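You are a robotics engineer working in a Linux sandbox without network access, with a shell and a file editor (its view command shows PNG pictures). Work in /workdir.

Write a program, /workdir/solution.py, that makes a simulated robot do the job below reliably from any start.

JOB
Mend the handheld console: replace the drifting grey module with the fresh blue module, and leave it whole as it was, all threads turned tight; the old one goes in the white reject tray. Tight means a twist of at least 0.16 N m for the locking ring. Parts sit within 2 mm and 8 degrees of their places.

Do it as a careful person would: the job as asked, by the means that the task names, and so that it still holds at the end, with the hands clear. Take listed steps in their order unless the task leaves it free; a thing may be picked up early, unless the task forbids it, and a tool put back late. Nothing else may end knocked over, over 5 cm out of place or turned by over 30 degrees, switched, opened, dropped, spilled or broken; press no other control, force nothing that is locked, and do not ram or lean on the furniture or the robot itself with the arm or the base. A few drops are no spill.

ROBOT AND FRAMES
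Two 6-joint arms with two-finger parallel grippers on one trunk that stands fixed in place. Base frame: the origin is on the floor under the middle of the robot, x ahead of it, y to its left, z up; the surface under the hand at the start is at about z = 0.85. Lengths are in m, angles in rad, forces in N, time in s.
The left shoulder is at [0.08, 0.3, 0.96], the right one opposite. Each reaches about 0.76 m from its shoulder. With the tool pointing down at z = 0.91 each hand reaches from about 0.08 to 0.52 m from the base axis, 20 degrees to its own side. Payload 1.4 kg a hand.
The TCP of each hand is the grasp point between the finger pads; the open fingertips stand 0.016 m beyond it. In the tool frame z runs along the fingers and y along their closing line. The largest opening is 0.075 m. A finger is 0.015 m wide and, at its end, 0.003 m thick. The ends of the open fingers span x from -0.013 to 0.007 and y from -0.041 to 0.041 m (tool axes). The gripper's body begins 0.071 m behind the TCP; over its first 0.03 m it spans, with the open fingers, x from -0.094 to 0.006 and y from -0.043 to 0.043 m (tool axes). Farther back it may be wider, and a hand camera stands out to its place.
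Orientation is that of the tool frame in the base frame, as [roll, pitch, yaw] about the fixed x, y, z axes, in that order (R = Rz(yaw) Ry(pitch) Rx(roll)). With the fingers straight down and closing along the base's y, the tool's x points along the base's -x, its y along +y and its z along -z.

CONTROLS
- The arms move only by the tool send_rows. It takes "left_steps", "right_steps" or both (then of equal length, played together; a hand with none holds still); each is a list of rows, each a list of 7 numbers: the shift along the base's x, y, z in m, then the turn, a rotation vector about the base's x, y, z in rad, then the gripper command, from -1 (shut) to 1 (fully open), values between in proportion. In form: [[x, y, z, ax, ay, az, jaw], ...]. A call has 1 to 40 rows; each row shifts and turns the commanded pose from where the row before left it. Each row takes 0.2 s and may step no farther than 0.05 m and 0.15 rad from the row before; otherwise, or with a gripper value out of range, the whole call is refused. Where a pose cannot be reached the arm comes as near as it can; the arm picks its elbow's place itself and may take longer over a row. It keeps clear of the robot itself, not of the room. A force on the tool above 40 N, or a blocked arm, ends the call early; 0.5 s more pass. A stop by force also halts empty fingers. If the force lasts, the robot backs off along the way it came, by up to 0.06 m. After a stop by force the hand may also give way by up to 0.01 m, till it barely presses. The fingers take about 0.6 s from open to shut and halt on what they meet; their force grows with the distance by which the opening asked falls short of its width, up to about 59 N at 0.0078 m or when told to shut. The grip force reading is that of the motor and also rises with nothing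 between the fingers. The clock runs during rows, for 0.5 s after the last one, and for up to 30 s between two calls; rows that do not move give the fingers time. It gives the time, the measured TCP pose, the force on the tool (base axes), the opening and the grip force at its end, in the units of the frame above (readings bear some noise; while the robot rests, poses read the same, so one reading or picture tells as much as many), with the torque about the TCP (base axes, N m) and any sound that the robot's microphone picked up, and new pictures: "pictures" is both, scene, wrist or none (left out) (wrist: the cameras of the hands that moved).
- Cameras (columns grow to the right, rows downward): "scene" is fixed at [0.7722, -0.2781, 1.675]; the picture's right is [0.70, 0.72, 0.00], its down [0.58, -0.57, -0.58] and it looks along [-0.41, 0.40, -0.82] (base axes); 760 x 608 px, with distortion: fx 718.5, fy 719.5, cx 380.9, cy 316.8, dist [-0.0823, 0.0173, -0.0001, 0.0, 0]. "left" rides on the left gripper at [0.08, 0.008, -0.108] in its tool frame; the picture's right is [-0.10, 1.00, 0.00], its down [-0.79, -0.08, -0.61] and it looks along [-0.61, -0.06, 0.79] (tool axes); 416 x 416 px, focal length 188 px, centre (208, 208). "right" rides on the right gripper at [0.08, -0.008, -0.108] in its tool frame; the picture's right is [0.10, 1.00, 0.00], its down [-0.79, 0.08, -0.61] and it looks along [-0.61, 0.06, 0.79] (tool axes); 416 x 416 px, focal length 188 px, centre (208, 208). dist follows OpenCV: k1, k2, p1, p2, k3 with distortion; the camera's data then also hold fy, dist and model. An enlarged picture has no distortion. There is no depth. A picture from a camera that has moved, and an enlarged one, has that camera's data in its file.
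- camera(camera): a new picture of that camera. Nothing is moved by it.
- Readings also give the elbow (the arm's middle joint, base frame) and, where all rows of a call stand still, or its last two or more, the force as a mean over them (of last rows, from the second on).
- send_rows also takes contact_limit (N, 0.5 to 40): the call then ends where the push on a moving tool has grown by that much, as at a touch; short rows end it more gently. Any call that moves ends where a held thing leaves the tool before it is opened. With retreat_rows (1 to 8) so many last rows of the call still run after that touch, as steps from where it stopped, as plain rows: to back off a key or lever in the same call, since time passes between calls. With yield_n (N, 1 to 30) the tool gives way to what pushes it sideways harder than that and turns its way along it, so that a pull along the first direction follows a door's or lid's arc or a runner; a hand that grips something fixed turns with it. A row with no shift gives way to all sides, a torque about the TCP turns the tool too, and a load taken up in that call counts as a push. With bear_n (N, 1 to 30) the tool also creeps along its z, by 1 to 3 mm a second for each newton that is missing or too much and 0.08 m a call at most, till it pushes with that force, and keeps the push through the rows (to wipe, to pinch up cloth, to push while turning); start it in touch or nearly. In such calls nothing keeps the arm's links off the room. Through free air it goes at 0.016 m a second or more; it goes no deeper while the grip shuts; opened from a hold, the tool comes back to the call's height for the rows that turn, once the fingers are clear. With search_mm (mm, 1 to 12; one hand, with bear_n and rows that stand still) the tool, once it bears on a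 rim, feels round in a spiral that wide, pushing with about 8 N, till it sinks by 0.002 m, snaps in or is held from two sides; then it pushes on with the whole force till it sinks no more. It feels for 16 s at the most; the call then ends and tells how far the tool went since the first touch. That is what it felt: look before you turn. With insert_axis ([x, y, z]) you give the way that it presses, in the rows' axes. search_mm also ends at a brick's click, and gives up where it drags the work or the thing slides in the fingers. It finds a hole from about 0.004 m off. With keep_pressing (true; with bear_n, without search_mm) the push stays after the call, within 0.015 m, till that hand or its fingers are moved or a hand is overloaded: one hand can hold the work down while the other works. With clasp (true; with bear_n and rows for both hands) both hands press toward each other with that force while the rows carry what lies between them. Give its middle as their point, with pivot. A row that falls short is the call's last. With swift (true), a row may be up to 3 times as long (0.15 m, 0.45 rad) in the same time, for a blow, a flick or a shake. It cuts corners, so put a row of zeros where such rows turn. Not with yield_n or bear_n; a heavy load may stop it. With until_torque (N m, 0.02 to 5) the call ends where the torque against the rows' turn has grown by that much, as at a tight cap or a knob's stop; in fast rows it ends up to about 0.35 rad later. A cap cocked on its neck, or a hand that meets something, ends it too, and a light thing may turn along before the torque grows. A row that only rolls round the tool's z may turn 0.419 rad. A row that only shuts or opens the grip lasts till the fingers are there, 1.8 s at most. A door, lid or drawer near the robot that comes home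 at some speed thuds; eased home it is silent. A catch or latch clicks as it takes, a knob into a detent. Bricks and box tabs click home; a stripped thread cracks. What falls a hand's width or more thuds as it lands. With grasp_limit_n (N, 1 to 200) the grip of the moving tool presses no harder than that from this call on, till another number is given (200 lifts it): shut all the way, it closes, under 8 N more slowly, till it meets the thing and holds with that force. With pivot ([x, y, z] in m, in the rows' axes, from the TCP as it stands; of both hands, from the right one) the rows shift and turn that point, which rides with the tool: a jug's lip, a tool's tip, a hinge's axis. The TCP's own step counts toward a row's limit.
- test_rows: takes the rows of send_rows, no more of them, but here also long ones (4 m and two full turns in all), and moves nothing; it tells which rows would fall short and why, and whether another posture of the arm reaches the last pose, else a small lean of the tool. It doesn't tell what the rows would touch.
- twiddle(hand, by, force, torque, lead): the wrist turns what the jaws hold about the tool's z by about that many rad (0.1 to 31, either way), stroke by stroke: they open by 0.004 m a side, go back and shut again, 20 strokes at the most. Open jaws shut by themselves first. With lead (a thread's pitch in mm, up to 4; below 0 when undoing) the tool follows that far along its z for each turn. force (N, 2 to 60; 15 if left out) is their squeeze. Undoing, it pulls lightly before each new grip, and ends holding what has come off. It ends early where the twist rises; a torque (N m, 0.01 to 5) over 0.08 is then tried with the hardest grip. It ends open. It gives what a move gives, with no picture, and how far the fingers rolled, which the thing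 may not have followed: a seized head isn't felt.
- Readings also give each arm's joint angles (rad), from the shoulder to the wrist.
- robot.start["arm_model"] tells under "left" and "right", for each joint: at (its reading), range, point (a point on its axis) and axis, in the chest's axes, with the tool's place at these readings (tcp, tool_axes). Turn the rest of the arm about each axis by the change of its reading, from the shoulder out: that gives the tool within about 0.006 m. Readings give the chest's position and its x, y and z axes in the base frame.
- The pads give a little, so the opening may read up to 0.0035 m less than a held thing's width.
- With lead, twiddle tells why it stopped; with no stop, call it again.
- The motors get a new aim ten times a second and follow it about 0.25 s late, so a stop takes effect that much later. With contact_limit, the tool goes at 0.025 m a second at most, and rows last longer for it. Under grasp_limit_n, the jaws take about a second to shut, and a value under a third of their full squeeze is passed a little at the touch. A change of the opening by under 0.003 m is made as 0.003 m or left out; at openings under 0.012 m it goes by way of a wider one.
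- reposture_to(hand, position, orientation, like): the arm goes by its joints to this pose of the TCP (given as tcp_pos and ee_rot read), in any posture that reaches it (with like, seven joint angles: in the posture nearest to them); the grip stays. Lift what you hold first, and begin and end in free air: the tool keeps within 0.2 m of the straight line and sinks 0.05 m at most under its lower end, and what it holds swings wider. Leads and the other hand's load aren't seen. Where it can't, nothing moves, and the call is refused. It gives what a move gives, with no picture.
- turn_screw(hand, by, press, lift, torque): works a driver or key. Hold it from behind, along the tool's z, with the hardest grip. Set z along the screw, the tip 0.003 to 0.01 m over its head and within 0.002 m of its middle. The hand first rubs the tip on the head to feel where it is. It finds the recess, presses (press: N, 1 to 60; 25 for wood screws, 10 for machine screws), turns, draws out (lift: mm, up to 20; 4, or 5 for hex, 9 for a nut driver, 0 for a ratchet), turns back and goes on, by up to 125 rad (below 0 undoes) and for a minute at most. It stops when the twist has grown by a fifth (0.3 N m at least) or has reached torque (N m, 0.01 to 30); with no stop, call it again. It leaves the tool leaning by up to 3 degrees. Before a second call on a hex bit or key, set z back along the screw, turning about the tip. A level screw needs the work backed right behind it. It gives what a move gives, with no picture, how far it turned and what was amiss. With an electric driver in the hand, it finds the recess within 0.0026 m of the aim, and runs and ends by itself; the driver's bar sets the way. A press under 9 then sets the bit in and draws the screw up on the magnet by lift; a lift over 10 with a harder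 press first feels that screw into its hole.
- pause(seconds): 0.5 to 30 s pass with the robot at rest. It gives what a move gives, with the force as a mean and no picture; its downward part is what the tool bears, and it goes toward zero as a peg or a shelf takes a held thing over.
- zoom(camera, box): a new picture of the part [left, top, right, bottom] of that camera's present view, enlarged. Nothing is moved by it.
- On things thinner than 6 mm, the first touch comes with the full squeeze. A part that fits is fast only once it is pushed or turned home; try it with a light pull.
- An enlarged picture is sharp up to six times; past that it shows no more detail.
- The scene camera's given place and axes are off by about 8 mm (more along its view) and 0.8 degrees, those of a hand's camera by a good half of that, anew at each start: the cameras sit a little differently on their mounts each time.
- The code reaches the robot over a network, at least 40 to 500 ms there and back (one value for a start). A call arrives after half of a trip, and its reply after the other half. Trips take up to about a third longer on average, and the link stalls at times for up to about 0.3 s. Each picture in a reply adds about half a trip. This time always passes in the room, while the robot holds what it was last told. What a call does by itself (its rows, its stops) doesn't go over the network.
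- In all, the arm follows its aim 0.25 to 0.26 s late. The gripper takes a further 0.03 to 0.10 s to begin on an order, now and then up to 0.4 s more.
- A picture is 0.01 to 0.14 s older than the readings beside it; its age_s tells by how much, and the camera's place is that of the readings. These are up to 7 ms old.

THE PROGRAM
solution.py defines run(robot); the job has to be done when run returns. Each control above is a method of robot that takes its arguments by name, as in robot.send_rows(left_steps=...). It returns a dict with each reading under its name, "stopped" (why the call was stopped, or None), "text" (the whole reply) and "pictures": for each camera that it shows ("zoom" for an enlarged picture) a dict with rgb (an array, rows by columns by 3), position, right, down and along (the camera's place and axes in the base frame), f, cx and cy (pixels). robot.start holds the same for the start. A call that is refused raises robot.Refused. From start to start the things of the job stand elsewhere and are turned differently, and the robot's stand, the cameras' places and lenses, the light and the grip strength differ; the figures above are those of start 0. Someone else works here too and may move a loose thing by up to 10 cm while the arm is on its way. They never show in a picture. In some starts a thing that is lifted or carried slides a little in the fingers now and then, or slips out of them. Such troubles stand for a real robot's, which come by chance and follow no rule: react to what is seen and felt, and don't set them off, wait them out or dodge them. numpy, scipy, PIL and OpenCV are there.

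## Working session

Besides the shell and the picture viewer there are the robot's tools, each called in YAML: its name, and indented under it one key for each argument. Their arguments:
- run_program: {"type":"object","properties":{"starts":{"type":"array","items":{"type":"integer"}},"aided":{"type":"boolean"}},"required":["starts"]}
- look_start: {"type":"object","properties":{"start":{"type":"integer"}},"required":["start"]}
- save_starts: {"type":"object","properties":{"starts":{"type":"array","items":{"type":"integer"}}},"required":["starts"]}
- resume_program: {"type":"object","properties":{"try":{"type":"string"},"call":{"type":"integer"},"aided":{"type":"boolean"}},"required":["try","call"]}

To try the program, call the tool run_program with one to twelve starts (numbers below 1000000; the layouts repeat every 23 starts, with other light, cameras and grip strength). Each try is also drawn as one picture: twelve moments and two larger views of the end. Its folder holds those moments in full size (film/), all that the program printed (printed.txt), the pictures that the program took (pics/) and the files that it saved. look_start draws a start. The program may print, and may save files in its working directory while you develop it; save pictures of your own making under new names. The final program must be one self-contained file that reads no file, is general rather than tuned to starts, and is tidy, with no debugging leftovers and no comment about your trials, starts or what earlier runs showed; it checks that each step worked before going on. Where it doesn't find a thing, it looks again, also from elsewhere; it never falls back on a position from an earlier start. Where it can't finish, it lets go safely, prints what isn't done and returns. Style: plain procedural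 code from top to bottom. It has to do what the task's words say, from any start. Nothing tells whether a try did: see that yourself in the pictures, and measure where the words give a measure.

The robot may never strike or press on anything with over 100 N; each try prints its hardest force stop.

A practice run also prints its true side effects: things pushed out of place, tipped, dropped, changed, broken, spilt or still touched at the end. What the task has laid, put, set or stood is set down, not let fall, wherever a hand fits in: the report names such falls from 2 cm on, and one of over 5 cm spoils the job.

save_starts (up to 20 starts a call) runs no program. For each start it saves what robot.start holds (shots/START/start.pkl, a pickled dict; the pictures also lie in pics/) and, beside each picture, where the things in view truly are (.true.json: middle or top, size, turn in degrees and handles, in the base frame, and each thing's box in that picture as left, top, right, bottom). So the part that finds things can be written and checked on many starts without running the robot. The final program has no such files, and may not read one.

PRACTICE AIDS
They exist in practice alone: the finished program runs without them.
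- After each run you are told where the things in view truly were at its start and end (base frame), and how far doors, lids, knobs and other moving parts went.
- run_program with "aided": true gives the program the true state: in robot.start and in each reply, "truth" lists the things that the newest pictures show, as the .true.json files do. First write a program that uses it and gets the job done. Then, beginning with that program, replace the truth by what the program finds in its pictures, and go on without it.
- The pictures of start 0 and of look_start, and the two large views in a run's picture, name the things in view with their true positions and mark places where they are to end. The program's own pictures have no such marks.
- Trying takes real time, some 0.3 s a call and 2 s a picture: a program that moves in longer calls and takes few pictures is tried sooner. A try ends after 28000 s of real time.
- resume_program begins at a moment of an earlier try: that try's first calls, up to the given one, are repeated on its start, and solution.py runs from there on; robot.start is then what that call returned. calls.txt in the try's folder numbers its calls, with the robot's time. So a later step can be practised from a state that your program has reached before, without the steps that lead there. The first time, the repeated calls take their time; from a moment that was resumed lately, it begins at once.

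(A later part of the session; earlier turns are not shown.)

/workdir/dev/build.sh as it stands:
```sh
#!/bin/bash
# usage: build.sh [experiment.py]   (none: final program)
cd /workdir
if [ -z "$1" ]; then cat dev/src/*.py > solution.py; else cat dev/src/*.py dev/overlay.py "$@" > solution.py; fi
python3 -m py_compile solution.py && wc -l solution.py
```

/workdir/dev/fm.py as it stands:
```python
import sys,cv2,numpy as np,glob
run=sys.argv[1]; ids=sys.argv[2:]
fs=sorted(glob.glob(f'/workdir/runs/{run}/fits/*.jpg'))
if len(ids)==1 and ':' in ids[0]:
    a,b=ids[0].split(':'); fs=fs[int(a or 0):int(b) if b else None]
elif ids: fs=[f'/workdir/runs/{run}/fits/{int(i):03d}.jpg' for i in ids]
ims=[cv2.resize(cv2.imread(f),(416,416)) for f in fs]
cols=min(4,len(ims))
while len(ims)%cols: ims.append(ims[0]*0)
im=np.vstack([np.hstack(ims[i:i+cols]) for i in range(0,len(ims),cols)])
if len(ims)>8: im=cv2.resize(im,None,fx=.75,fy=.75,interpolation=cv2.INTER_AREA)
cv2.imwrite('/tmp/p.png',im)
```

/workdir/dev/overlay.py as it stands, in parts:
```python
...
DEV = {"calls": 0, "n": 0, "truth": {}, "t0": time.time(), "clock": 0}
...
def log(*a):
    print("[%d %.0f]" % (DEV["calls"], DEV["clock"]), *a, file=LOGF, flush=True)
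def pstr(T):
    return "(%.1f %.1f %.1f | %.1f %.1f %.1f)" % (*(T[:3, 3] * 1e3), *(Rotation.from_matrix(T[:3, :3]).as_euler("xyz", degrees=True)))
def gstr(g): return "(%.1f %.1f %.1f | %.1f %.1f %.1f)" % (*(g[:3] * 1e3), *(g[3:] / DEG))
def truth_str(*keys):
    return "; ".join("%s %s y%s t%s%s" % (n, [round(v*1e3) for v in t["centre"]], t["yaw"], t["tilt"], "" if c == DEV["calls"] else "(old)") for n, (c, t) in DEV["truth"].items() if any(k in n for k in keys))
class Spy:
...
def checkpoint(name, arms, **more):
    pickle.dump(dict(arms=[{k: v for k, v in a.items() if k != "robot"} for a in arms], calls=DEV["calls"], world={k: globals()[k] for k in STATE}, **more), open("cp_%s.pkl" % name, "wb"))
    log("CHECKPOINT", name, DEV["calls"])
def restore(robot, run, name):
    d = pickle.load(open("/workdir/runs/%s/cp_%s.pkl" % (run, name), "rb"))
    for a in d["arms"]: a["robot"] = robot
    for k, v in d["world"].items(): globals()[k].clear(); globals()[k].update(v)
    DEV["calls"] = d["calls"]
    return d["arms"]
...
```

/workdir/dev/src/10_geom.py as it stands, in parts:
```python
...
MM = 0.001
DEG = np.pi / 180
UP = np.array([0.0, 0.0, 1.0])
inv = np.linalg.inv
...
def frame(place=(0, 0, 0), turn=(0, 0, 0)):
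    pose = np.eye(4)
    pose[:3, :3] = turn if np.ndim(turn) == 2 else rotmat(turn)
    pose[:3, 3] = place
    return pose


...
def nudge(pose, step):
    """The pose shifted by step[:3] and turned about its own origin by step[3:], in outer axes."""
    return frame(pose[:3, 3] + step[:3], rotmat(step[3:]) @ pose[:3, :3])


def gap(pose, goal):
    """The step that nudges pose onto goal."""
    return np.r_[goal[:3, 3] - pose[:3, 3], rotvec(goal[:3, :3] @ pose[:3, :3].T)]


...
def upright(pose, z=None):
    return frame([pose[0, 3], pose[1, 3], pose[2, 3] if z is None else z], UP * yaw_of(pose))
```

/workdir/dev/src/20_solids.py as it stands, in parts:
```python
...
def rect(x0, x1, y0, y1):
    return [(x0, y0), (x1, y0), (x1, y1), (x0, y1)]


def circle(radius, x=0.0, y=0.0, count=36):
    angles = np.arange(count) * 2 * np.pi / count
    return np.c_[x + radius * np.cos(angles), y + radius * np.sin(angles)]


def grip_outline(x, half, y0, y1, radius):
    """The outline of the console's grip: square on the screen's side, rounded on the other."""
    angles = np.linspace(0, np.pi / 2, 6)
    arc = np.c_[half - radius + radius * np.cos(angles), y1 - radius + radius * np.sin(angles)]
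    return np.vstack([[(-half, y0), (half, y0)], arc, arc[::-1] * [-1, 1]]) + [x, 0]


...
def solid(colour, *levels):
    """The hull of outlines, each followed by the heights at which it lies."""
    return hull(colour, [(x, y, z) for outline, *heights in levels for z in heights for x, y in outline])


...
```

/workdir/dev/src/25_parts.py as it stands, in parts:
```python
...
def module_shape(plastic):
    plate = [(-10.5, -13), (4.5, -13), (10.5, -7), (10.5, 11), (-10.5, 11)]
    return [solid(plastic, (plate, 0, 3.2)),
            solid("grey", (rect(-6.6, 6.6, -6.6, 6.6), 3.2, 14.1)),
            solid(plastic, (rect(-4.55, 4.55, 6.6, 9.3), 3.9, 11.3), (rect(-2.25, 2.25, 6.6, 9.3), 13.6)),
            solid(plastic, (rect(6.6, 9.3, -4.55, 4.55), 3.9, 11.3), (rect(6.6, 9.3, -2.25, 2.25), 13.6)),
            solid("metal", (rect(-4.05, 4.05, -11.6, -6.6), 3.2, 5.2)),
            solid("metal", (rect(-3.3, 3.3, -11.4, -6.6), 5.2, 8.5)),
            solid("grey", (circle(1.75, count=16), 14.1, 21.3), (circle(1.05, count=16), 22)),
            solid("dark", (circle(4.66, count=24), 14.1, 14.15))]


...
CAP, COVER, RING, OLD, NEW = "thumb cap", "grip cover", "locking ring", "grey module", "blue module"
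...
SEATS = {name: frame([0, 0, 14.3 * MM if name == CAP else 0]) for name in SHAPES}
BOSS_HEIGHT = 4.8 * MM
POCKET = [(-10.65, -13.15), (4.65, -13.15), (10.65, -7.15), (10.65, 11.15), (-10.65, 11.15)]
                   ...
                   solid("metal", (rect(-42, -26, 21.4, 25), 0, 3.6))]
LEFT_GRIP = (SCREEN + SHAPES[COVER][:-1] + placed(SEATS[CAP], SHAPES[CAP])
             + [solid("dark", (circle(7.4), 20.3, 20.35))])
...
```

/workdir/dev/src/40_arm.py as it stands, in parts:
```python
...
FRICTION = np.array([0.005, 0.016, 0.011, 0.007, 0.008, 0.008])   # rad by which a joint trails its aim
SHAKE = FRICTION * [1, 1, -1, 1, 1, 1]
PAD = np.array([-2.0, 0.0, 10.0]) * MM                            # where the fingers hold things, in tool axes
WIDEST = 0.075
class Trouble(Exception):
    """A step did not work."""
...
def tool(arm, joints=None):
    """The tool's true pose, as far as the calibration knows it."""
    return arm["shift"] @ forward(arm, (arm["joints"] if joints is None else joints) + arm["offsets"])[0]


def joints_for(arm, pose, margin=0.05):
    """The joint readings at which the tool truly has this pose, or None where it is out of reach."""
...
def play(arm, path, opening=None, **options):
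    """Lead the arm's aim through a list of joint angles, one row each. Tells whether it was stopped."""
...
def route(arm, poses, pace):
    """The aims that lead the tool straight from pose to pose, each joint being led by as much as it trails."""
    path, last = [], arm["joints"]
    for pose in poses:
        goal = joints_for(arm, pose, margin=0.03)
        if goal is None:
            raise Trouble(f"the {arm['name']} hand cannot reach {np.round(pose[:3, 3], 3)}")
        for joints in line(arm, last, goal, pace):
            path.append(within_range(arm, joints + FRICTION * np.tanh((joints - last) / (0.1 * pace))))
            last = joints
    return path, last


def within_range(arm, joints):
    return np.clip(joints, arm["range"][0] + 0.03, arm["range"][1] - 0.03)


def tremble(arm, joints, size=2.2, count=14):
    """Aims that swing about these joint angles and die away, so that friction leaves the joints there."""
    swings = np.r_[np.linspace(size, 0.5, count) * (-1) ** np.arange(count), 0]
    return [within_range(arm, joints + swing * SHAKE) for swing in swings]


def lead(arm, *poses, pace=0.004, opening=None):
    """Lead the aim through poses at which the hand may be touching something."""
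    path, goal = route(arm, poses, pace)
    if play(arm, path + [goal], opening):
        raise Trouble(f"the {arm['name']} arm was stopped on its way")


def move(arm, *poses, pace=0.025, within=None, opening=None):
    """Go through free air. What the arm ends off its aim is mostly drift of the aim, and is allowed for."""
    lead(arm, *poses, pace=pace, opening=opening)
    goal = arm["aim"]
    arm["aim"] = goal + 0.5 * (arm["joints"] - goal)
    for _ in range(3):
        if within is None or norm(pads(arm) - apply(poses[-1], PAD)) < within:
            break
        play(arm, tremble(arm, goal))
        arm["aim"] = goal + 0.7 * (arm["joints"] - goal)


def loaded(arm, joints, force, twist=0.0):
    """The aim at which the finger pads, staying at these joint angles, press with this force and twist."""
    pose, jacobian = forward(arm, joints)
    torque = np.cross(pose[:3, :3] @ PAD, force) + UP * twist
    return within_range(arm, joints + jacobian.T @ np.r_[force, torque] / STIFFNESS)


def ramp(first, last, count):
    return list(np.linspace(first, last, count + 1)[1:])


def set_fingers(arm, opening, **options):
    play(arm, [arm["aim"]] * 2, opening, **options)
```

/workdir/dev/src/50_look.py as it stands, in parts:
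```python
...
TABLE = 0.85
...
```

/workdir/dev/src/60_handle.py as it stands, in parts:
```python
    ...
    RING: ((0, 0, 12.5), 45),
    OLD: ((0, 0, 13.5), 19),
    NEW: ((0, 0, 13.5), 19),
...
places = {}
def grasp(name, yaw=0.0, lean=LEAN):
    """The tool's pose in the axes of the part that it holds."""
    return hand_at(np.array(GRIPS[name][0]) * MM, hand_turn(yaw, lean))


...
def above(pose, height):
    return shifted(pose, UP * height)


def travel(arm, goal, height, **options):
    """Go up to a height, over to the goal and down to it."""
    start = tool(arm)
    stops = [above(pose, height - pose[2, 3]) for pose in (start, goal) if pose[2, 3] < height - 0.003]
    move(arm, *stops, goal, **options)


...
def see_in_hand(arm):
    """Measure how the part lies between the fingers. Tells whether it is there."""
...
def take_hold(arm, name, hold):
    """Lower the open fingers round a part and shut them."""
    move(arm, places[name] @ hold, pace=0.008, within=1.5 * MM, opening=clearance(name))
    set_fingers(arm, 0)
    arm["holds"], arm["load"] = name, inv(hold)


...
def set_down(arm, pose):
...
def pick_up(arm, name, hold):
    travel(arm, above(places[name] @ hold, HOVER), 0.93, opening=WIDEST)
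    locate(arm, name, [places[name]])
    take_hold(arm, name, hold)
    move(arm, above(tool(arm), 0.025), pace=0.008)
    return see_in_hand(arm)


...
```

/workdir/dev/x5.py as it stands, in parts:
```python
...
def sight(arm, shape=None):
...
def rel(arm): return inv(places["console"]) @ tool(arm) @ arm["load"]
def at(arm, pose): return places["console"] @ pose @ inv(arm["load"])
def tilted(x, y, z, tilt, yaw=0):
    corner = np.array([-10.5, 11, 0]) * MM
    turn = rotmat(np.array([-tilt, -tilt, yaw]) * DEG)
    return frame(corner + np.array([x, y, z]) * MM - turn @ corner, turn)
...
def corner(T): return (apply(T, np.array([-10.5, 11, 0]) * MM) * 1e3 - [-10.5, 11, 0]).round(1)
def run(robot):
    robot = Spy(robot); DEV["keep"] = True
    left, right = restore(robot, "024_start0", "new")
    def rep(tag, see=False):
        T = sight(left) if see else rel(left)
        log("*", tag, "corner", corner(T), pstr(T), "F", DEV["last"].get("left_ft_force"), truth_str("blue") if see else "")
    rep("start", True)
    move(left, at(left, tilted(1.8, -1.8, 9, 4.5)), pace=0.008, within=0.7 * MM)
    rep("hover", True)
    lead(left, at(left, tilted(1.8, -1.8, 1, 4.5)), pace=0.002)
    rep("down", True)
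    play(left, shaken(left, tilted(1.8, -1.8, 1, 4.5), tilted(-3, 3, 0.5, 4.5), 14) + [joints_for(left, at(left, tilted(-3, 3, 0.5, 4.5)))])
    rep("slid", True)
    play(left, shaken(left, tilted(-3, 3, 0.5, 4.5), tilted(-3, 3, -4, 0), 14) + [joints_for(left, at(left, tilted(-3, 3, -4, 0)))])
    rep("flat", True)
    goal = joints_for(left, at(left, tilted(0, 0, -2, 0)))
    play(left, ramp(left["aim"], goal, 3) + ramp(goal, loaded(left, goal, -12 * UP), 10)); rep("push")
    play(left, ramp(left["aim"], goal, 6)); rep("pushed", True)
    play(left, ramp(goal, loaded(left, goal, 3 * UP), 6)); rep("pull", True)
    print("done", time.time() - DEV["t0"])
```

resume_program:
  try: "024_start0"
  call: 120
  aided: true

```text
start 0: the program ran to its end; ended at 264 s after 23 calls; force stops 0; side effects: handheld is still touched; handheld new is still touched; picture: runs/025_start0/film.png
truly, at the start (base frame, m): fresh blue module middle [0.521, 0.292, 0.861], turned 77.0 degrees; console grip cover middle [0.42, 0.111, 0.874], turned -90.0 degrees; console thumb cap middle [0.432, 0.111, 0.887], turned -90.0 degrees; white reject tray top [0.41, -0.185, 0.854], turned -90.0 degrees; spares tray middle [0.41, 0.225, 0.853], turned -90.0 degrees; white reject tray middle [0.41, -0.185, 0.853], turned -90.0 degrees; rubber stamp middle [0.615, 0.335, 0.889], turned -90.0 degrees; board brush middle [0.595, -0.2, 0.867], turned -10.0 degrees; repair ticket middle [0.587, 0.45, 0.85], turned -90.0 degrees; sponge middle [0.6, 0.17, 0.866]; handheld console middle [0.42, 0.02, 0.873], turned -90.0 degrees; ink pad middle [0.7, 0.445, 0.858], turned -90.0 degrees; flux-stained main board middle [0.613, -0.05, 0.854], turned -90.0 degrees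; scrap tray middle [0.72, 0.25, 0.867], turned -90.0 degrees; worn joystick module middle [0.723, 0.272, 0.863], turned -90.0 degrees; new joystick module middle [0.696, 0.16, 0.863], turned -90.0 degrees
truly, at the end (base frame, m): fresh blue module middle [0.434, 0.111, 0.88], turned -89.0 degrees; locking ring middle [0.403, 0.427, 0.858], turned -31.0 degrees; console grip cover middle [0.401, 0.338, 0.86], turned -90.0 degrees; drifting grey module middle [0.332, 0.009, 0.861], turned -89.0 degrees; white reject tray top [0.41, -0.185, 0.854], turned -90.0 degrees; handheld console middle [0.42, 0.021, 0.873], turned -90.0 degrees; spares tray middle [0.41, 0.225, 0.853], turned -90.0 degrees; sponge middle [0.6, 0.17, 0.866]; white reject tray middle [0.41, -0.185, 0.853], turned -90.0 degrees; flux-stained main board middle [0.613, -0.05, 0.854], turned -90.0 degrees; board tray middle [0.655, -0.05, 0.856], turned -90.0 degrees; board brush middle [0.595, -0.2, 0.867], turned -10.0 degrees; new joystick module middle [0.696, 0.122, 0.863], turned -90.0 degrees; new joystick module middle [0.696, 0.084, 0.863], turned -90.0 degrees; new joystick module middle [0.696, 0.16, 0.863], turned -90.0 degrees; unsoldered main board middle [0.701, -0.05, 0.854], turned -90.0 degrees
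done 140.98058152198792
```

```bash
cd /workdir; cat runs/025_start0/log.txt | cut -c1-200; python3 dev/fm.py 025_start0 3 4 5 6 7 8 9 10
```

```text
[121 0]   fit#1 bluemodule q=0.87 (425.4 111.8 896.6 | -0.5 -0.3 -0.3) d(-2.8 -0.1 0.0 | -0.5 -0.2 -0.4)
[122 0]   fit#2 SOCKET q=0.97 (425.5 113.0 864.8 | 0.1 0.4 0.2) d(-0.4 -0.5 -0.2 | 0.1 0.4 -0.1)
[122 0] * start corner [-0.2 -1.  31.6] (-0.2 -1.1 31.8 | -0.5 -0.6 -0.5) F None fresh blue module [430, 110, 909] y-90.0 t0
[125 243] move l within [429. 112. 888.] err (0.5 -0.3 0.1 | 0.1 0.1 0.0) w 0.0177
[126 243]   fit#3 bluemodule q=0.84 (427.5 111.1 875.7 | -3.8 -4.0 0.5) d(-0.3 0.1 0.2 | 0.6 0.1 0.2)
[127 243]   fit#4 SOCKET q=0.84 (426.0 113.5 864.7 | 0.2 0.2 0.4) d(0.5 0.5 -0.1 | 0.2 -0.2 0.2)
[127 243] * hover corner [ 1.5 -2.4  9.5] (1.4 -2.3 11.0 | -4.0 -4.2 0.2) F None fresh blue module [431, 109, 888] y-90.0 t5
[129 246]   fit#5 bluemodule q=0.72 (427.0 111.9 866.6 | -4.1 -4.4 0.5) d(0.0 0.1 0.0 | 0.3 -0.2 0.1)
[130 246]   fit#6 SOCKET q=0.84 (425.3 112.8 864.6 | 0.4 0.1 0.2) d(-0.6 -0.7 -0.1 | 0.1 -0.1 -0.2)
[130 246] * down corner [ 1.7 -1.   0.3] (1.7 -0.9 2.0 | -4.4 -4.5 0.3) F None fresh blue module [431, 111, 879] y-90.0 t6
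[132 250]   fit#7 bluemodule q=0.79 (423.0 114.0 869.1 | -5.0 -5.2 -0.6) d(-0.1 -0.1 0.1 | -0.5 -0.1 -0.5)
[133 250]   fit#8 SOCKET q=0.87 (425.3 112.8 864.3 | 0.4 0.1 0.2) d(-0.0 -0.0 -0.4 | 0.1 -0.0 0.0)
[133 250] * slid corner [-2.   1.3  2.8] (-2.3 1.2 4.9 | -5.4 -5.3 -0.7) F None fresh blue module [427, 113, 881] y-90.0 t7
[135 255]   fit#9 bluemodule q=0.72 (424.0 115.8 867.3 | -0.4 -0.3 -0.4) d(-0.1 -0.0 0.0 | -0.2 0.3 -0.2)
[136 255]   fit#10 SOCKET q=0.93 (425.4 112.9 864.1 | 0.5 0.3 0.1) d(0.1 0.1 -0.2 | 0.1 0.2 -0.1)
[136 255] * flat corner [-1.3  2.9  2.9] (-1.4 2.9 3.2 | -0.9 -0.6 -0.5) F None fresh blue module [429, 114, 880] y-89.0 t0
[137 259] * push corner [-1.6  2.3  1.4] (-1.6 2.3 1.4 | 0.0 0.1 -0.2) F [-1.0, 0.4, 11.8] 
[139 261]   fit#11 bluemodule q=0.72 (424.3 114.6 867.5 | 0.3 0.3 -0.2) d(-0.1 -0.0 0.1 | -0.0 0.0 -0.1)
[140 261]   fit#12 SOCKET q=0.91 (425.0 112.4 864.3 | 0.5 0.3 0.1) d(-0.4 -0.5 0.2 | 0.0 0.0 -0.0)
[140 261] * pushed corner [-0.7  2.3  3.1] (-0.8 2.2 3.2 | -0.2 -0.1 -0.3) F None fresh blue module [430, 113, 880] y-89.0 t1
[142 264]   fit#13 bluemodule q=0.87 (428.4 112.7 869.2 | 0.4 -0.7 0.2) d(-0.4 0.2 0.4 | 0.5 0.1 0.5)
[143 264]   fit#14 SOCKET q=0.95 (425.2 112.7 864.7 | 0.5 0.3 0.1) d(0.2 0.3 0.5 | -0.0 -0.0 -0.0)
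[143 264] * pull corner [3.1 0.  4.3] (3.2 0.1 4.5 | -0.1 -1.0 0.2) F None fresh blue module [434, 111, 880] y-89.0 t0
```

View /tmp/p.png

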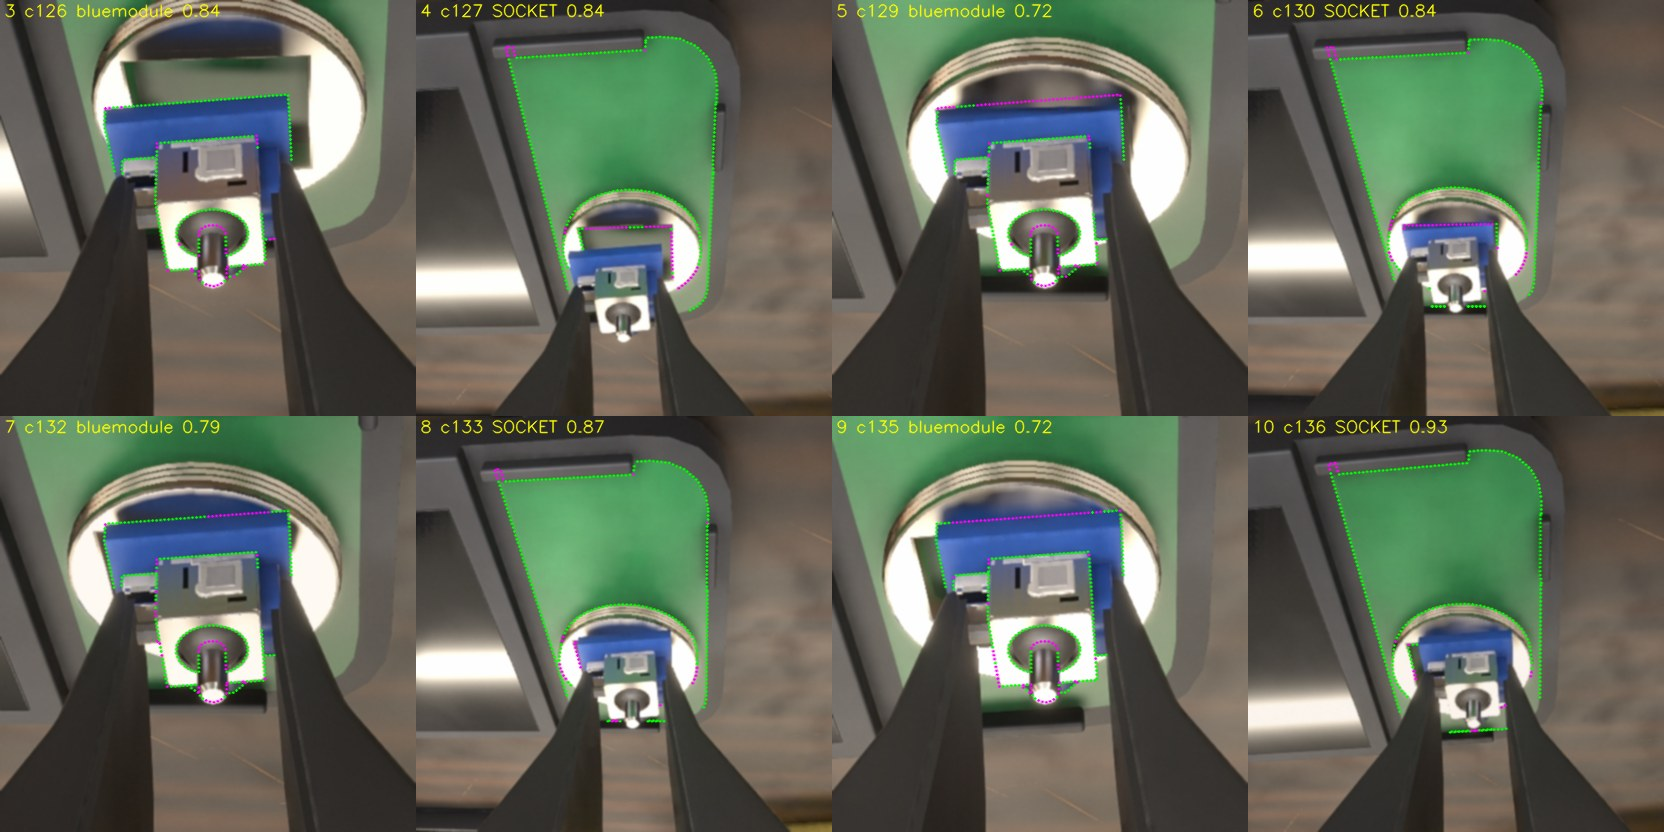

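```bash
cd /workdir
python3 - <<'E'
p='dev/src/25_parts.py'; s=open(p).read()
a=s.index("    plate = ["); b=s.index("\n\nHUES")
s=s[:a]+'''    plate = [(-10.35, -12.85), (4.45, -12.85), (10.35, -6.95), (10.35, 10.85), (-10.35, 10.85)]
    return [solid(plastic, (plate, 0, 3.15)),
            solid("grey", (rect(-6.5, 6.5, -6.5, 6.5), 3.15, 13.9)),
            solid(plastic, (rect(-4.5, 4.5, 6.5, 9.2), 3.85, 11.15), (rect(-2.2, 2.2, 6.5, 9.2), 13.4)),
            solid(plastic, (rect(6.5, 9.2, -4.5, 4.5), 3.85, 11.15), (rect(6.5, 9.2, -2.2, 2.2), 13.4)),
            solid("metal", (rect(-4, 4, -11.45, -6.5), 3.15, 5.15)),
            solid("metal", (rect(-3.25, 3.25, -11.25, -6.5), 5.15, 8.4)),
            solid("grey", (circle(1.73, count=16), 13.9, 21), (circle(1.05, count=16), 21.7)),
            solid("dark", (circle(4.6, count=24), 13.9, 13.95))]
'''+s[b:]
a=s.index("BOSS_HEIGHT"); b=s.index("LEFT_GRIP = ")
s=s[:a]+'''POCKET = [(-10.75, -13.25), (4.7, -13.25), (10.75, -7.2), (10.75, 11.25), (-10.75, 11.25)]
SCREEN = [solid("metal", (rect(-62, 38, -155, -27), -14, 3))]
SOCKET = SCREEN + [solid("green", (grip_outline(-12.2, 44.75, -21.7, 21.7, 11.5), -0.05, 0)),
                   solid("metal", (circle(19.15), 0, 4.85)),
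                   solid("mask", (POCKET, 4.85, 4.9)),
                   solid("metal", (rect(32.35, 36, -24, 7), 0, 3.6)),
                   solid("metal", (rect(-60, -56.45, -24, 7), 0, 3.6)),
                   solid("metal", (rect(-42, -26, 21.55, 25), 0, 3.6))]
'''+s[b:]
open(p,'w').write(s)
p='dev/src/40_arm.py'; s=open(p).read()
s=s.replace('path, last = [], arm["joints"]','path, last = [], arm["aim"]')
open(p,'w').write(s)
p='dev/x5.py'; s=open(p).read()
a=s.index('    rep("start"')
open('dev/xlib.py','w').write(s[:s.index("def run(")]+'''
def rep(arm, tag, see=False):
    T = sight(arm) if see else rel(arm)
    log("*", tag, "corner", corner(T), pstr(T), "F", DEV["last"].get("left_ft_force"), truth_str(arm["holds"].split()[0]) if see else "")
    return T
''')
open(p,'w').write('''
def run(robot):
    robot = Spy(robot); DEV["keep"] = False
    left, right = restore(robot, "024_start0", "new")
    rng = np.random.default_rng(0)
    for trial in range(5):
        move(left, at(left, tilted(1.8, -1.8, 14, 4.5)), pace=0.008)
        rep(left, "hover", True)
        if trial: left["load"] = inv(tool(left)) @ nudge(tool(left) @ left["load"], np.r_[rng.normal(size=2) * 0.0006, 0, 0, 0, rng.normal() * DEG])
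        move(left, at(left, tilted(1.8, -1.8, 7, 4.5)), pace=0.003, within=0.8 * MM)
        lead(left, at(left, tilted(1.8, -1.8, -2, 4.5)), pace=0.002); rep(left, "down")
        lead(left, at(left, tilted(-4, 4, -2, 4.5)), pace=0.002); rep(left, "slid")
        lead(left, at(left, tilted(-4, 4, -5, 0)), pace=0.002); rep(left, "flat")
        lead(left, *[at(left, tilted(-2, 2, -6, 0, yaw)) for yaw in (2.5, -2.5, 0)], at(left, tilted(0, 0, -3, 0)), pace=0.002); rep(left, "wiggled")
        goal = left["aim"]
        play(left, ramp(goal, loaded(left, goal, -12 * UP), 10)); rep(left, "push")
        play(left, ramp(left["aim"], goal, 6)); rep(left, "pushed", True)
        lead(left, at(left, tilted(0, 0, 7, 0))); rep(left, "pull")
        lead(left, at(left, tilted(0, 0, 25, 0))); rep(left, "out")
    print("done", time.time() - DEV["t0"])
''')
E
dev/build.sh dev/xlib.py dev/x5.py
```

```text
987 solution.py
```

resume_program:
  try: "024_start0"
  call: 120
  aided: true

```text
start 0: the program ran to its end; ended at 384 s after 81 calls; force stops 0; side effects: handheld is still touched; handheld new is still touched; picture: runs/026_start0/film.png
truly, at the start (base frame, m): fresh blue module middle [0.521, 0.292, 0.861], turned 77.0 degrees; console grip cover middle [0.42, 0.111, 0.874], turned -90.0 degrees; console thumb cap middle [0.432, 0.111, 0.887], turned -90.0 degrees; white reject tray top [0.41, -0.185, 0.854], turned -90.0 degrees; spares tray middle [0.41, 0.225, 0.853], turned -90.0 degrees; white reject tray middle [0.41, -0.185, 0.853], turned -90.0 degrees; rubber stamp middle [0.615, 0.335, 0.889], turned -90.0 degrees; board brush middle [0.595, -0.2, 0.867], turned -10.0 degrees; repair ticket middle [0.587, 0.45, 0.85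], turned -90.0 degrees; sponge middle [0.6, 0.17, 0.866]; handheld console middle [0.42, 0.02, 0.873], turned -90.0 degrees; ink pad middle [0.7, 0.445, 0.858], turned -90.0 degrees; flux-stained main board middle [0.613, -0.05, 0.854], turned -90.0 degrees; scrap tray middle [0.72, 0.25, 0.867], turned -90.0 degrees; worn joystick module middle [0.723, 0.272, 0.863], turned -90.0 degrees; new joystick module middle [0.696, 0.16, 0.863], turned -90.0 degrees
truly, at the end (base frame, m): fresh blue module middle [0.434, 0.111, 0.898], turned -90.0 degrees; locking ring middle [0.403, 0.427, 0.858], turned -31.0 degrees; console grip cover middle [0.401, 0.338, 0.86], turned -90.0 degrees; console thumb cap middle [0.326, 0.211, 0.859], turned -90.0 degrees; drifting grey module middle [0.332, 0.009, 0.861], turned -89.0 degrees; white reject tray top [0.41, -0.185, 0.854], turned -90.0 degrees; handheld console middle [0.42, 0.021, 0.873], turned -90.0 degrees; spares tray middle [0.41, 0.225, 0.853], turned -90.0 degrees; white reject tray middle [0.41, -0.185, 0.853], turned -90.0 degrees; sponge middle [0.6, 0.17, 0.866]; flux-stained main board middle [0.613, -0.05, 0.854], turned -90.0 degrees; board tray middle [0.655, -0.05, 0.856], turned -90.0 degrees; board brush middle [0.595, -0.2, 0.867], turned -10.0 degrees; new joystick module middle [0.696, 0.122, 0.863], turned -90.0 degrees; new joystick module middle [0.696, 0.084, 0.863], turned -90.0 degrees; new joystick module middle [0.696, 0.16, 0.863], turned -90.0 degrees
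done 139.72806811332703
```

```bash
cd /workdir; grep -v "fit#" runs/026_start0/log.txt | cut -c1-170
```

```text
[121 235] move l  [427. 113. 893.] err (1.8 -1.9 -0.8 | 0.6 0.1 -0.3) w 0.0177
[123 235] * hover corner [-1.7 -3.6 15.4] (-1.9 -3.7 17.1 | -4.4 -4.5 -0.5) F None fresh blue module [430, 108, 892] y-90.0 t6
[127 248] move l within [432. 113. 884.] err (-0.9 -0.5 0.7 | 0.0 -0.1 -0.1) w 0.0177
[128 250] * down corner [ 1.3 -1.7  3.3] (1.2 -1.7 4.9 | -4.5 -4.5 0.2) F [-1.5, 1.5, 2.8] 
[129 252] * slid corner [ 1.  -0.5  2.8] (1.0 -0.4 4.8 | -5.4 -5.7 0.4) F [0.0, -0.5, 1.0] 
[130 254] * flat corner [-0.4 -0.   3.3] (-0.4 0.0 3.7 | -1.1 -1.3 0.2) F [-2.0, 0.6, 1.7] 
[131 258] * wiggled corner [-0.5 -0.8  1.1] (-0.5 -0.8 1.2 | -0.3 0.1 -0.1) F [1.9, -1.2, 2.7] 
[132 261] * push corner [-1.2 -0.1 -1.1] (-1.2 -0.1 -1.1 | -0.2 0.2 -0.0) F [-0.8, 0.3, 12.8] 
[135 263] * pushed corner [-0.6  0.2  1.8] (-0.6 0.2 1.8 | 0.3 -0.4 0.1) F None fresh blue module [432, 111, 876] y-90.0 t1
[136 265] * pull corner [0.1 0.4 7.4] (0.2 0.4 7.4 | 0.1 -0.2 0.2) F [0.8, 0.5, 0.2] 
[137 267] * out corner [ 0.8 -0.4 25.6] (0.9 -0.4 25.7 | -0.2 -0.5 0.1) F [2.9, -1.6, 0.2] 
[138 268] move l  [432. 112. 890.] err (0.7 0.4 -1.8 | 0.3 0.0 -0.0) w 0.0177
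[140 268] * hover corner [ 2.3 -1.6 11.9] (2.1 -1.6 13.6 | -4.4 -4.4 -0.4) F None fresh blue module [434, 110, 888] y-90.0 t6
[141 270] move l within [432. 113. 884.] err (0.1 -0.3 -0.2 | 0.1 0.1 -0.0) w 0.0177
[142 272] * down corner [ 2.1 -1.8  3.6] (2.1 -1.7 5.3 | -4.6 -4.8 0.3) F [2.8, -1.1, 3.5] 
[143 274] * slid corner [1.2 0.4 3. ] (1.1 0.6 5.1 | -5.7 -5.8 0.5) F [-1.5, -0.8, 1.2] 
[144 276] * flat corner [0.5 0.1 4.3] (0.5 0.1 4.9 | -1.5 -1.6 0.3) F [-0.5, -0.3, 2.4] 
[145 280] * wiggled corner [ 0.5 -0.3  4.6] (0.5 -0.3 4.9 | -0.7 -0.6 0.2) F [0.5, 0.2, 2.9] 
[146 283] * push corner [-0.1  0.4  2.5] (-0.1 0.4 2.7 | -0.4 -0.5 0.1) F [-3.6, 2.3, 12.5] 
[149 285] * pushed corner [0.6 0.7 5.7] (0.5 0.6 6.1 | -1.2 -0.7 -0.5) F None fresh blue module [434, 112, 880] y-90.0 t0
[150 287] * pull corner [ 1.8  0.3 12. ] (1.8 0.3 12.3 | -0.5 -0.8 0.3) F [-1.2, 1.3, 1.0] 
[151 289] * out corner [-0.2  1.  25.6] (-0.1 1.0 25.6 | -0.1 -0.2 0.2) F [-1.1, -0.3, -0.5] 
[152 290] move l  [433. 112. 890.] err (-0.3 -0.1 0.5 | -0.2 0.2 0.1) w 0.0177
[154 290] * hover corner [ 1.7 -2.5 13.7] (1.6 -2.4 15.2 | -4.2 -4.3 0.1) F None fresh blue module [434, 109, 889] y-89.0 t5
[158 303] move l within [433. 113. 884.] err (-2.2 0.1 -0.5 | 0.0 0.3 0.2) w 0.0177
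[159 305] * down corner [ 2.1 -2.   3.8] (2.0 -1.9 5.5 | -4.6 -4.7 -0.1) F [-0.8, 0.7, 2.0] 
[160 307] * slid corner [ 1.9 -0.9  3. ] (1.8 -0.8 5.3 | -5.8 -6.1 0.1) F [-0.8, -1.1, 1.0] 
[161 309] * flat corner [ 2.1 -0.6  4.3] (2.1 -0.6 4.8 | -1.4 -1.6 0.0) F [0.1, 0.3, 2.9] 
[162 313] * wiggled corner [ 1.9 -1.2  4.6] (1.9 -1.1 4.8 | -0.4 -0.7 0.1) F [-0.8, 1.0, 2.0] 
[163 316] * push corner [ 1.7 -0.3  2.6] (1.7 -0.3 2.8 | -0.2 -0.6 0.0) F [0.4, -0.8, 13.9] 
[166 318] * pushed corner [ 1.8 -0.1  5.8] (1.8 -0.1 5.9 | -0.0 -0.8 0.2) F None fresh blue module [435, 111, 880] y-90.0 t0
[167 320] * pull corner [0.  0.9 7.8] (-0.0 0.9 7.9 | 0.1 -0.2 -0.3) F [-3.1, 2.1, -1.2] 
[168 322] * out corner [ 0.7  0.5 25.1] (0.7 0.5 25.1 | 0.0 -0.3 -0.1) F [0.3, 0.5, 0.0] 
[169 323] move l  [433. 113. 890.] err (0.9 -0.5 -1.3 | 0.4 -0.0 -0.2) w 0.0177
[171 323] * hover corner [ 3.2 -1.7 11.9] (3.0 -1.7 13.5 | -4.2 -4.5 -0.5) F None fresh blue module [435, 110, 888] y-90.0 t5
[174 332] move l within [432. 112. 884.] err (0.4 0.3 0.4 | 0.0 0.1 0.1) w 0.0177
[175 334] * down corner [ 3.  -1.6  3.6] (2.9 -1.6 5.4 | -4.7 -4.9 0.1) F [3.4, -1.7, 1.6] 
[176 336] * slid corner [-0.2  0.8  1.1] (-0.3 0.8 3.1 | -5.2 -5.6 0.2) F [-0.5, -0.5, -0.5] 
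[177 338] * flat corner [-0.5  0.9  1.3] (-0.5 0.9 1.8 | -1.2 -1.1 0.2) F [0.3, -0.8, 1.3] 
[178 342] * wiggled corner [-0.5 -0.4  1.6] (-0.5 -0.4 1.7 | -0.3 -0.1 0.1) F [1.0, 0.8, 0.4] 
[179 345] * push corner [-1.2  0.4 -0.5] (-1.1 0.5 -0.5 | -0.2 0.0 0.1) F [2.5, -1.3, 11.7] 
[182 347] * pushed corner [-0.8 -0.3  1.7] (-0.7 -0.1 1.8 | -0.4 -0.4 0.7) F None fresh blue module [432, 111, 876] y-88.0 t1
[183 349] * pull corner [1.5 0.3 9.9] (1.5 0.3 10.1 | -0.3 -0.5 0.0) F [1.6, -1.8, 0.5] 
[184 351] * out corner [ 1.5 -0.8 27.3] (1.5 -0.8 27.5 | -0.3 -0.5 -0.1) F [3.2, -2.4, 1.0] 
[185 352] move l  [432. 113. 890.] err (1.4 0.1 0.8 | -0.0 -0.5 -0.2) w 0.0177
[187 352] * hover corner [ 2.6 -2.5 14.7] (2.5 -2.4 16.4 | -4.3 -4.6 0.3) F None fresh blue module [435, 109, 891] y-90.0 t6
[191 365] move l within [434. 114. 883.] err (-1.0 0.3 0.2 | 0.1 0.3 0.1) w 0.0177
[192 367] * down corner [ 2.  -2.3  3.7] (1.9 -2.3 5.5 | -4.6 -4.7 0.1) F [-0.4, -0.1, 1.7] 
[193 369] * slid corner [ 1.7 -0.6  3.3] (1.6 -0.5 5.4 | -5.3 -6.0 0.3) F [0.6, -0.5, 2.4] 
[194 371] * flat corner [-1.3  0.4  4.6] (-1.3 0.4 5.1 | -1.3 -1.3 0.1) F [-0.4, 0.2, 1.8] 
[195 375] * wiggled corner [-1.7 -1.3  4.2] (-1.8 -1.4 4.3 | -0.6 -0.0 -0.0) F [-3.8, 1.5, 1.2] 
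[196 378] * push corner [-2.8 -0.3 -0.7] (-2.8 -0.3 -0.7 | -0.4 0.4 -0.1) F [3.1, -1.1, 13.5] 
[199 380] * pushed corner [-1.   0.3  2.3] (-1.0 0.3 2.4 | -0.2 -0.1 0.0) F None fresh blue module [433, 112, 876] y-90.0 t1
[200 382] * pull corner [ 1.7 -0.5  9.1] (1.6 -0.5 9.2 | -0.3 -0.4 -0.0) F [-5.0, 2.2, -0.8] 
[201 384] * out corner [ 0.5  0.1 25. ] (0.5 0.1 25.0 | -0.3 -0.1 -0.0) F [2.8, -1.4, 1.2] 
```

```bash
cd /workdir
python3 - <<'E'
p='dev/src/60_handle.py'; s=open(p).read()
s=s.replace("(0, 0, 13.5), 19","(0, 0, 15), 19").replace("within=1.5 * MM, ","")
open(p,'w').write(s)
p='dev/src/40_arm.py'; s=open(p).read()
a=s.index("def tremble"); b=s.index("def lead(")
s=s[:a]+s[b:]
a=s.index("def move("); b=s.index("def loaded")
s=s[:a]+'''def move(arm, *poses, pace=0.025, opening=None):
    """Go through free air. What the arm ends off its aim is partly drift of the aim, and is allowed for."""
    lead(arm, *poses, pace=pace, opening=opening)
    arm["aim"] = arm["aim"] + 0.4 * (arm["joints"] - arm["aim"])


'''+s[b:]
s=s.replace("SHAKE = FRICTION * [1, 1, -1, 1, 1, 1]\n","")
s=s.replace('''def set_fingers(''','''def work(arm, stages):
    """Take the hand through stages of (pose, force, rows), so that at each pose it pushes with that force."""
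    path, last, load = [], arm["joints"], arm["aim"] - arm["joints"]
    for pose, force, count in stages:
        joints = joints_for(arm, pose, margin=0.03)
        if joints is None:
            raise Trouble(f"the {arm['name']} hand cannot reach {np.round(pose[:3, 3], 3)}")
        aim = loaded(arm, joints, np.array(force, float))
        trail = FRICTION * np.tanh((joints - last) / 0.003)
        path += [within_range(arm, step + trail) for step in ramp(last + load, aim, count)]
        last, load = joints, aim - joints
    if play(arm, path + [last + load]):
        raise Trouble(f"the {arm['name']} arm was stopped")


def set_fingers(''')
open(p,'w').write(s)
open('dev/x5.py','w').write('''
def run(robot):
    robot = Spy(robot); DEV["keep"] = False
    left, right = restore(robot, "024_start0", "new")
    see_in_hand(left)
    set_down(left, upright(places["console"] @ frame([0.07, 0.1, 0]), TABLE))
    pick_up(left, NEW, grasp(NEW)); log("w", left["width"], gstr(gap(np.eye(4), grasp(NEW) @ left["load"])))
    travel(left, at(left, tilted(3, -3, 16, 4.5)), 0.91)
    checkpoint("new", (left, right))
    rng = np.random.default_rng(0)
    for trial in range(6):
        move(left, at(left, tilted(3, -3, 14, 4.5)), pace=0.008)
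        rep(left, "hover", True)
        if trial: left["load"] = inv(tool(left)) @ nudge(tool(left) @ left["load"], np.r_[rng.normal(size=2) * 0.0006, 0, 0, 0, rng.normal() * DEG])
        work(left, [(at(left, tilted(3, -3, 3.3, 4.5)), (0, 0, 0), 5), (at(left, tilted(3, -3, 3.3, 4.5)), (0, 0, -3), 3)]); rep(left, "down")
        work(left, [(at(left, tilted(0, 0, 3.3, 4.5)), (-4, 4, -3), 8)]); rep(left, "slid")
        work(left, [(at(left, tilted(0, 0, 2, 0)), (-3, 3, -4), 8)]); rep(left, "flat")
        work(left, [(at(left, tilted(0, 0, 0, 0)), (0, 0, -6), 4), (at(left, tilted(0, 0, 0, 0)), (0, 0, -14), 6)]); rep(left, "push")
        work(left, [(at(left, tilted(0, 0, 0, 0)), (0, 0, -1), 6)]); rep(left, "pushed", True)
        lead(left, at(left, tilted(0, 0, 6, 0))); rep(left, "pull")
        lead(left, at(left, tilted(0, 0, 25, 0))); rep(left, "out")
    print("done", time.time() - DEV["t0"])
''')
E
dev/build.sh dev/xlib.py dev/x5.py
```

```text
991 solution.py
```

resume_program:
  try: "024_start0"
  call: 120
  aided: true

```text
start 0: the program ran to its end; ended at 361 s after 84 calls; force stops 0; side effects: handheld is still touched; handheld new is still touched; picture: runs/027_start0/film.png
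truly, at the start (base frame, m): fresh blue module middle [0.521, 0.292, 0.861], turned 77.0 degrees; console grip cover middle [0.42, 0.111, 0.874], turned -90.0 degrees; console thumb cap middle [0.432, 0.111, 0.887], turned -90.0 degrees; white reject tray top [0.41, -0.185, 0.854], turned -90.0 degrees; spares tray middle [0.41, 0.225, 0.853], turned -90.0 degrees; white reject tray middle [0.41, -0.185, 0.853], turned -90.0 degrees; rubber stamp middle [0.615, 0.335, 0.889], turned -90.0 degrees; board brush middle [0.595, -0.2, 0.867], turned -10.0 degrees; repair ticket middle [0.587, 0.45, 0.85], turned -90.0 degrees; sponge middle [0.6, 0.17, 0.866]; handheld console middle [0.42, 0.02, 0.873], turned -90.0 degrees; ink pad middle [0.7, 0.445, 0.858], turned -90.0 degrees; flux-stained main board middle [0.613, -0.05, 0.854], turned -90.0 degrees; scrap tray middle [0.72, 0.25, 0.867], turned -90.0 degrees; worn joystick module middle [0.723, 0.272, 0.863], turned -90.0 degrees; new joystick module middle [0.696, 0.16, 0.863], turned -90.0 degrees
truly, at the end (base frame, m): fresh blue module middle [0.43, 0.113, 0.899], turned -89.0 degrees; locking ring middle [0.403, 0.427, 0.858], turned -31.0 degrees; console grip cover middle [0.401, 0.338, 0.86], turned -90.0 degrees; console thumb cap middle [0.326, 0.211, 0.859], turned -90.0 degrees; drifting grey module middle [0.332, 0.009, 0.861], turned -89.0 degrees; white reject tray top [0.41, -0.185, 0.854], turned -90.0 degrees; handheld console middle [0.419, 0.022, 0.873], turned -89.0 degrees; spares tray middle [0.41, 0.225, 0.853], turned -90.0 degrees; white reject tray middle [0.41, -0.185, 0.853], turned -90.0 degrees; sponge middle [0.6, 0.17, 0.866]; flux-stained main board middle [0.613,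 -0.05, 0.854], turned -90.0 degrees; board tray middle [0.655, -0.05, 0.856], turned -90.0 degrees; board brush middle [0.595, -0.2, 0.867], turned -10.0 degrees; new joystick module middle [0.696, 0.122, 0.863], turned -90.0 degrees; new joystick module middle [0.696, 0.084, 0.863], turned -90.0 degrees; unsoldered main board middle [0.701, -0.05, 0.854], turned -90.0 degrees
done 120.17676615715027
```

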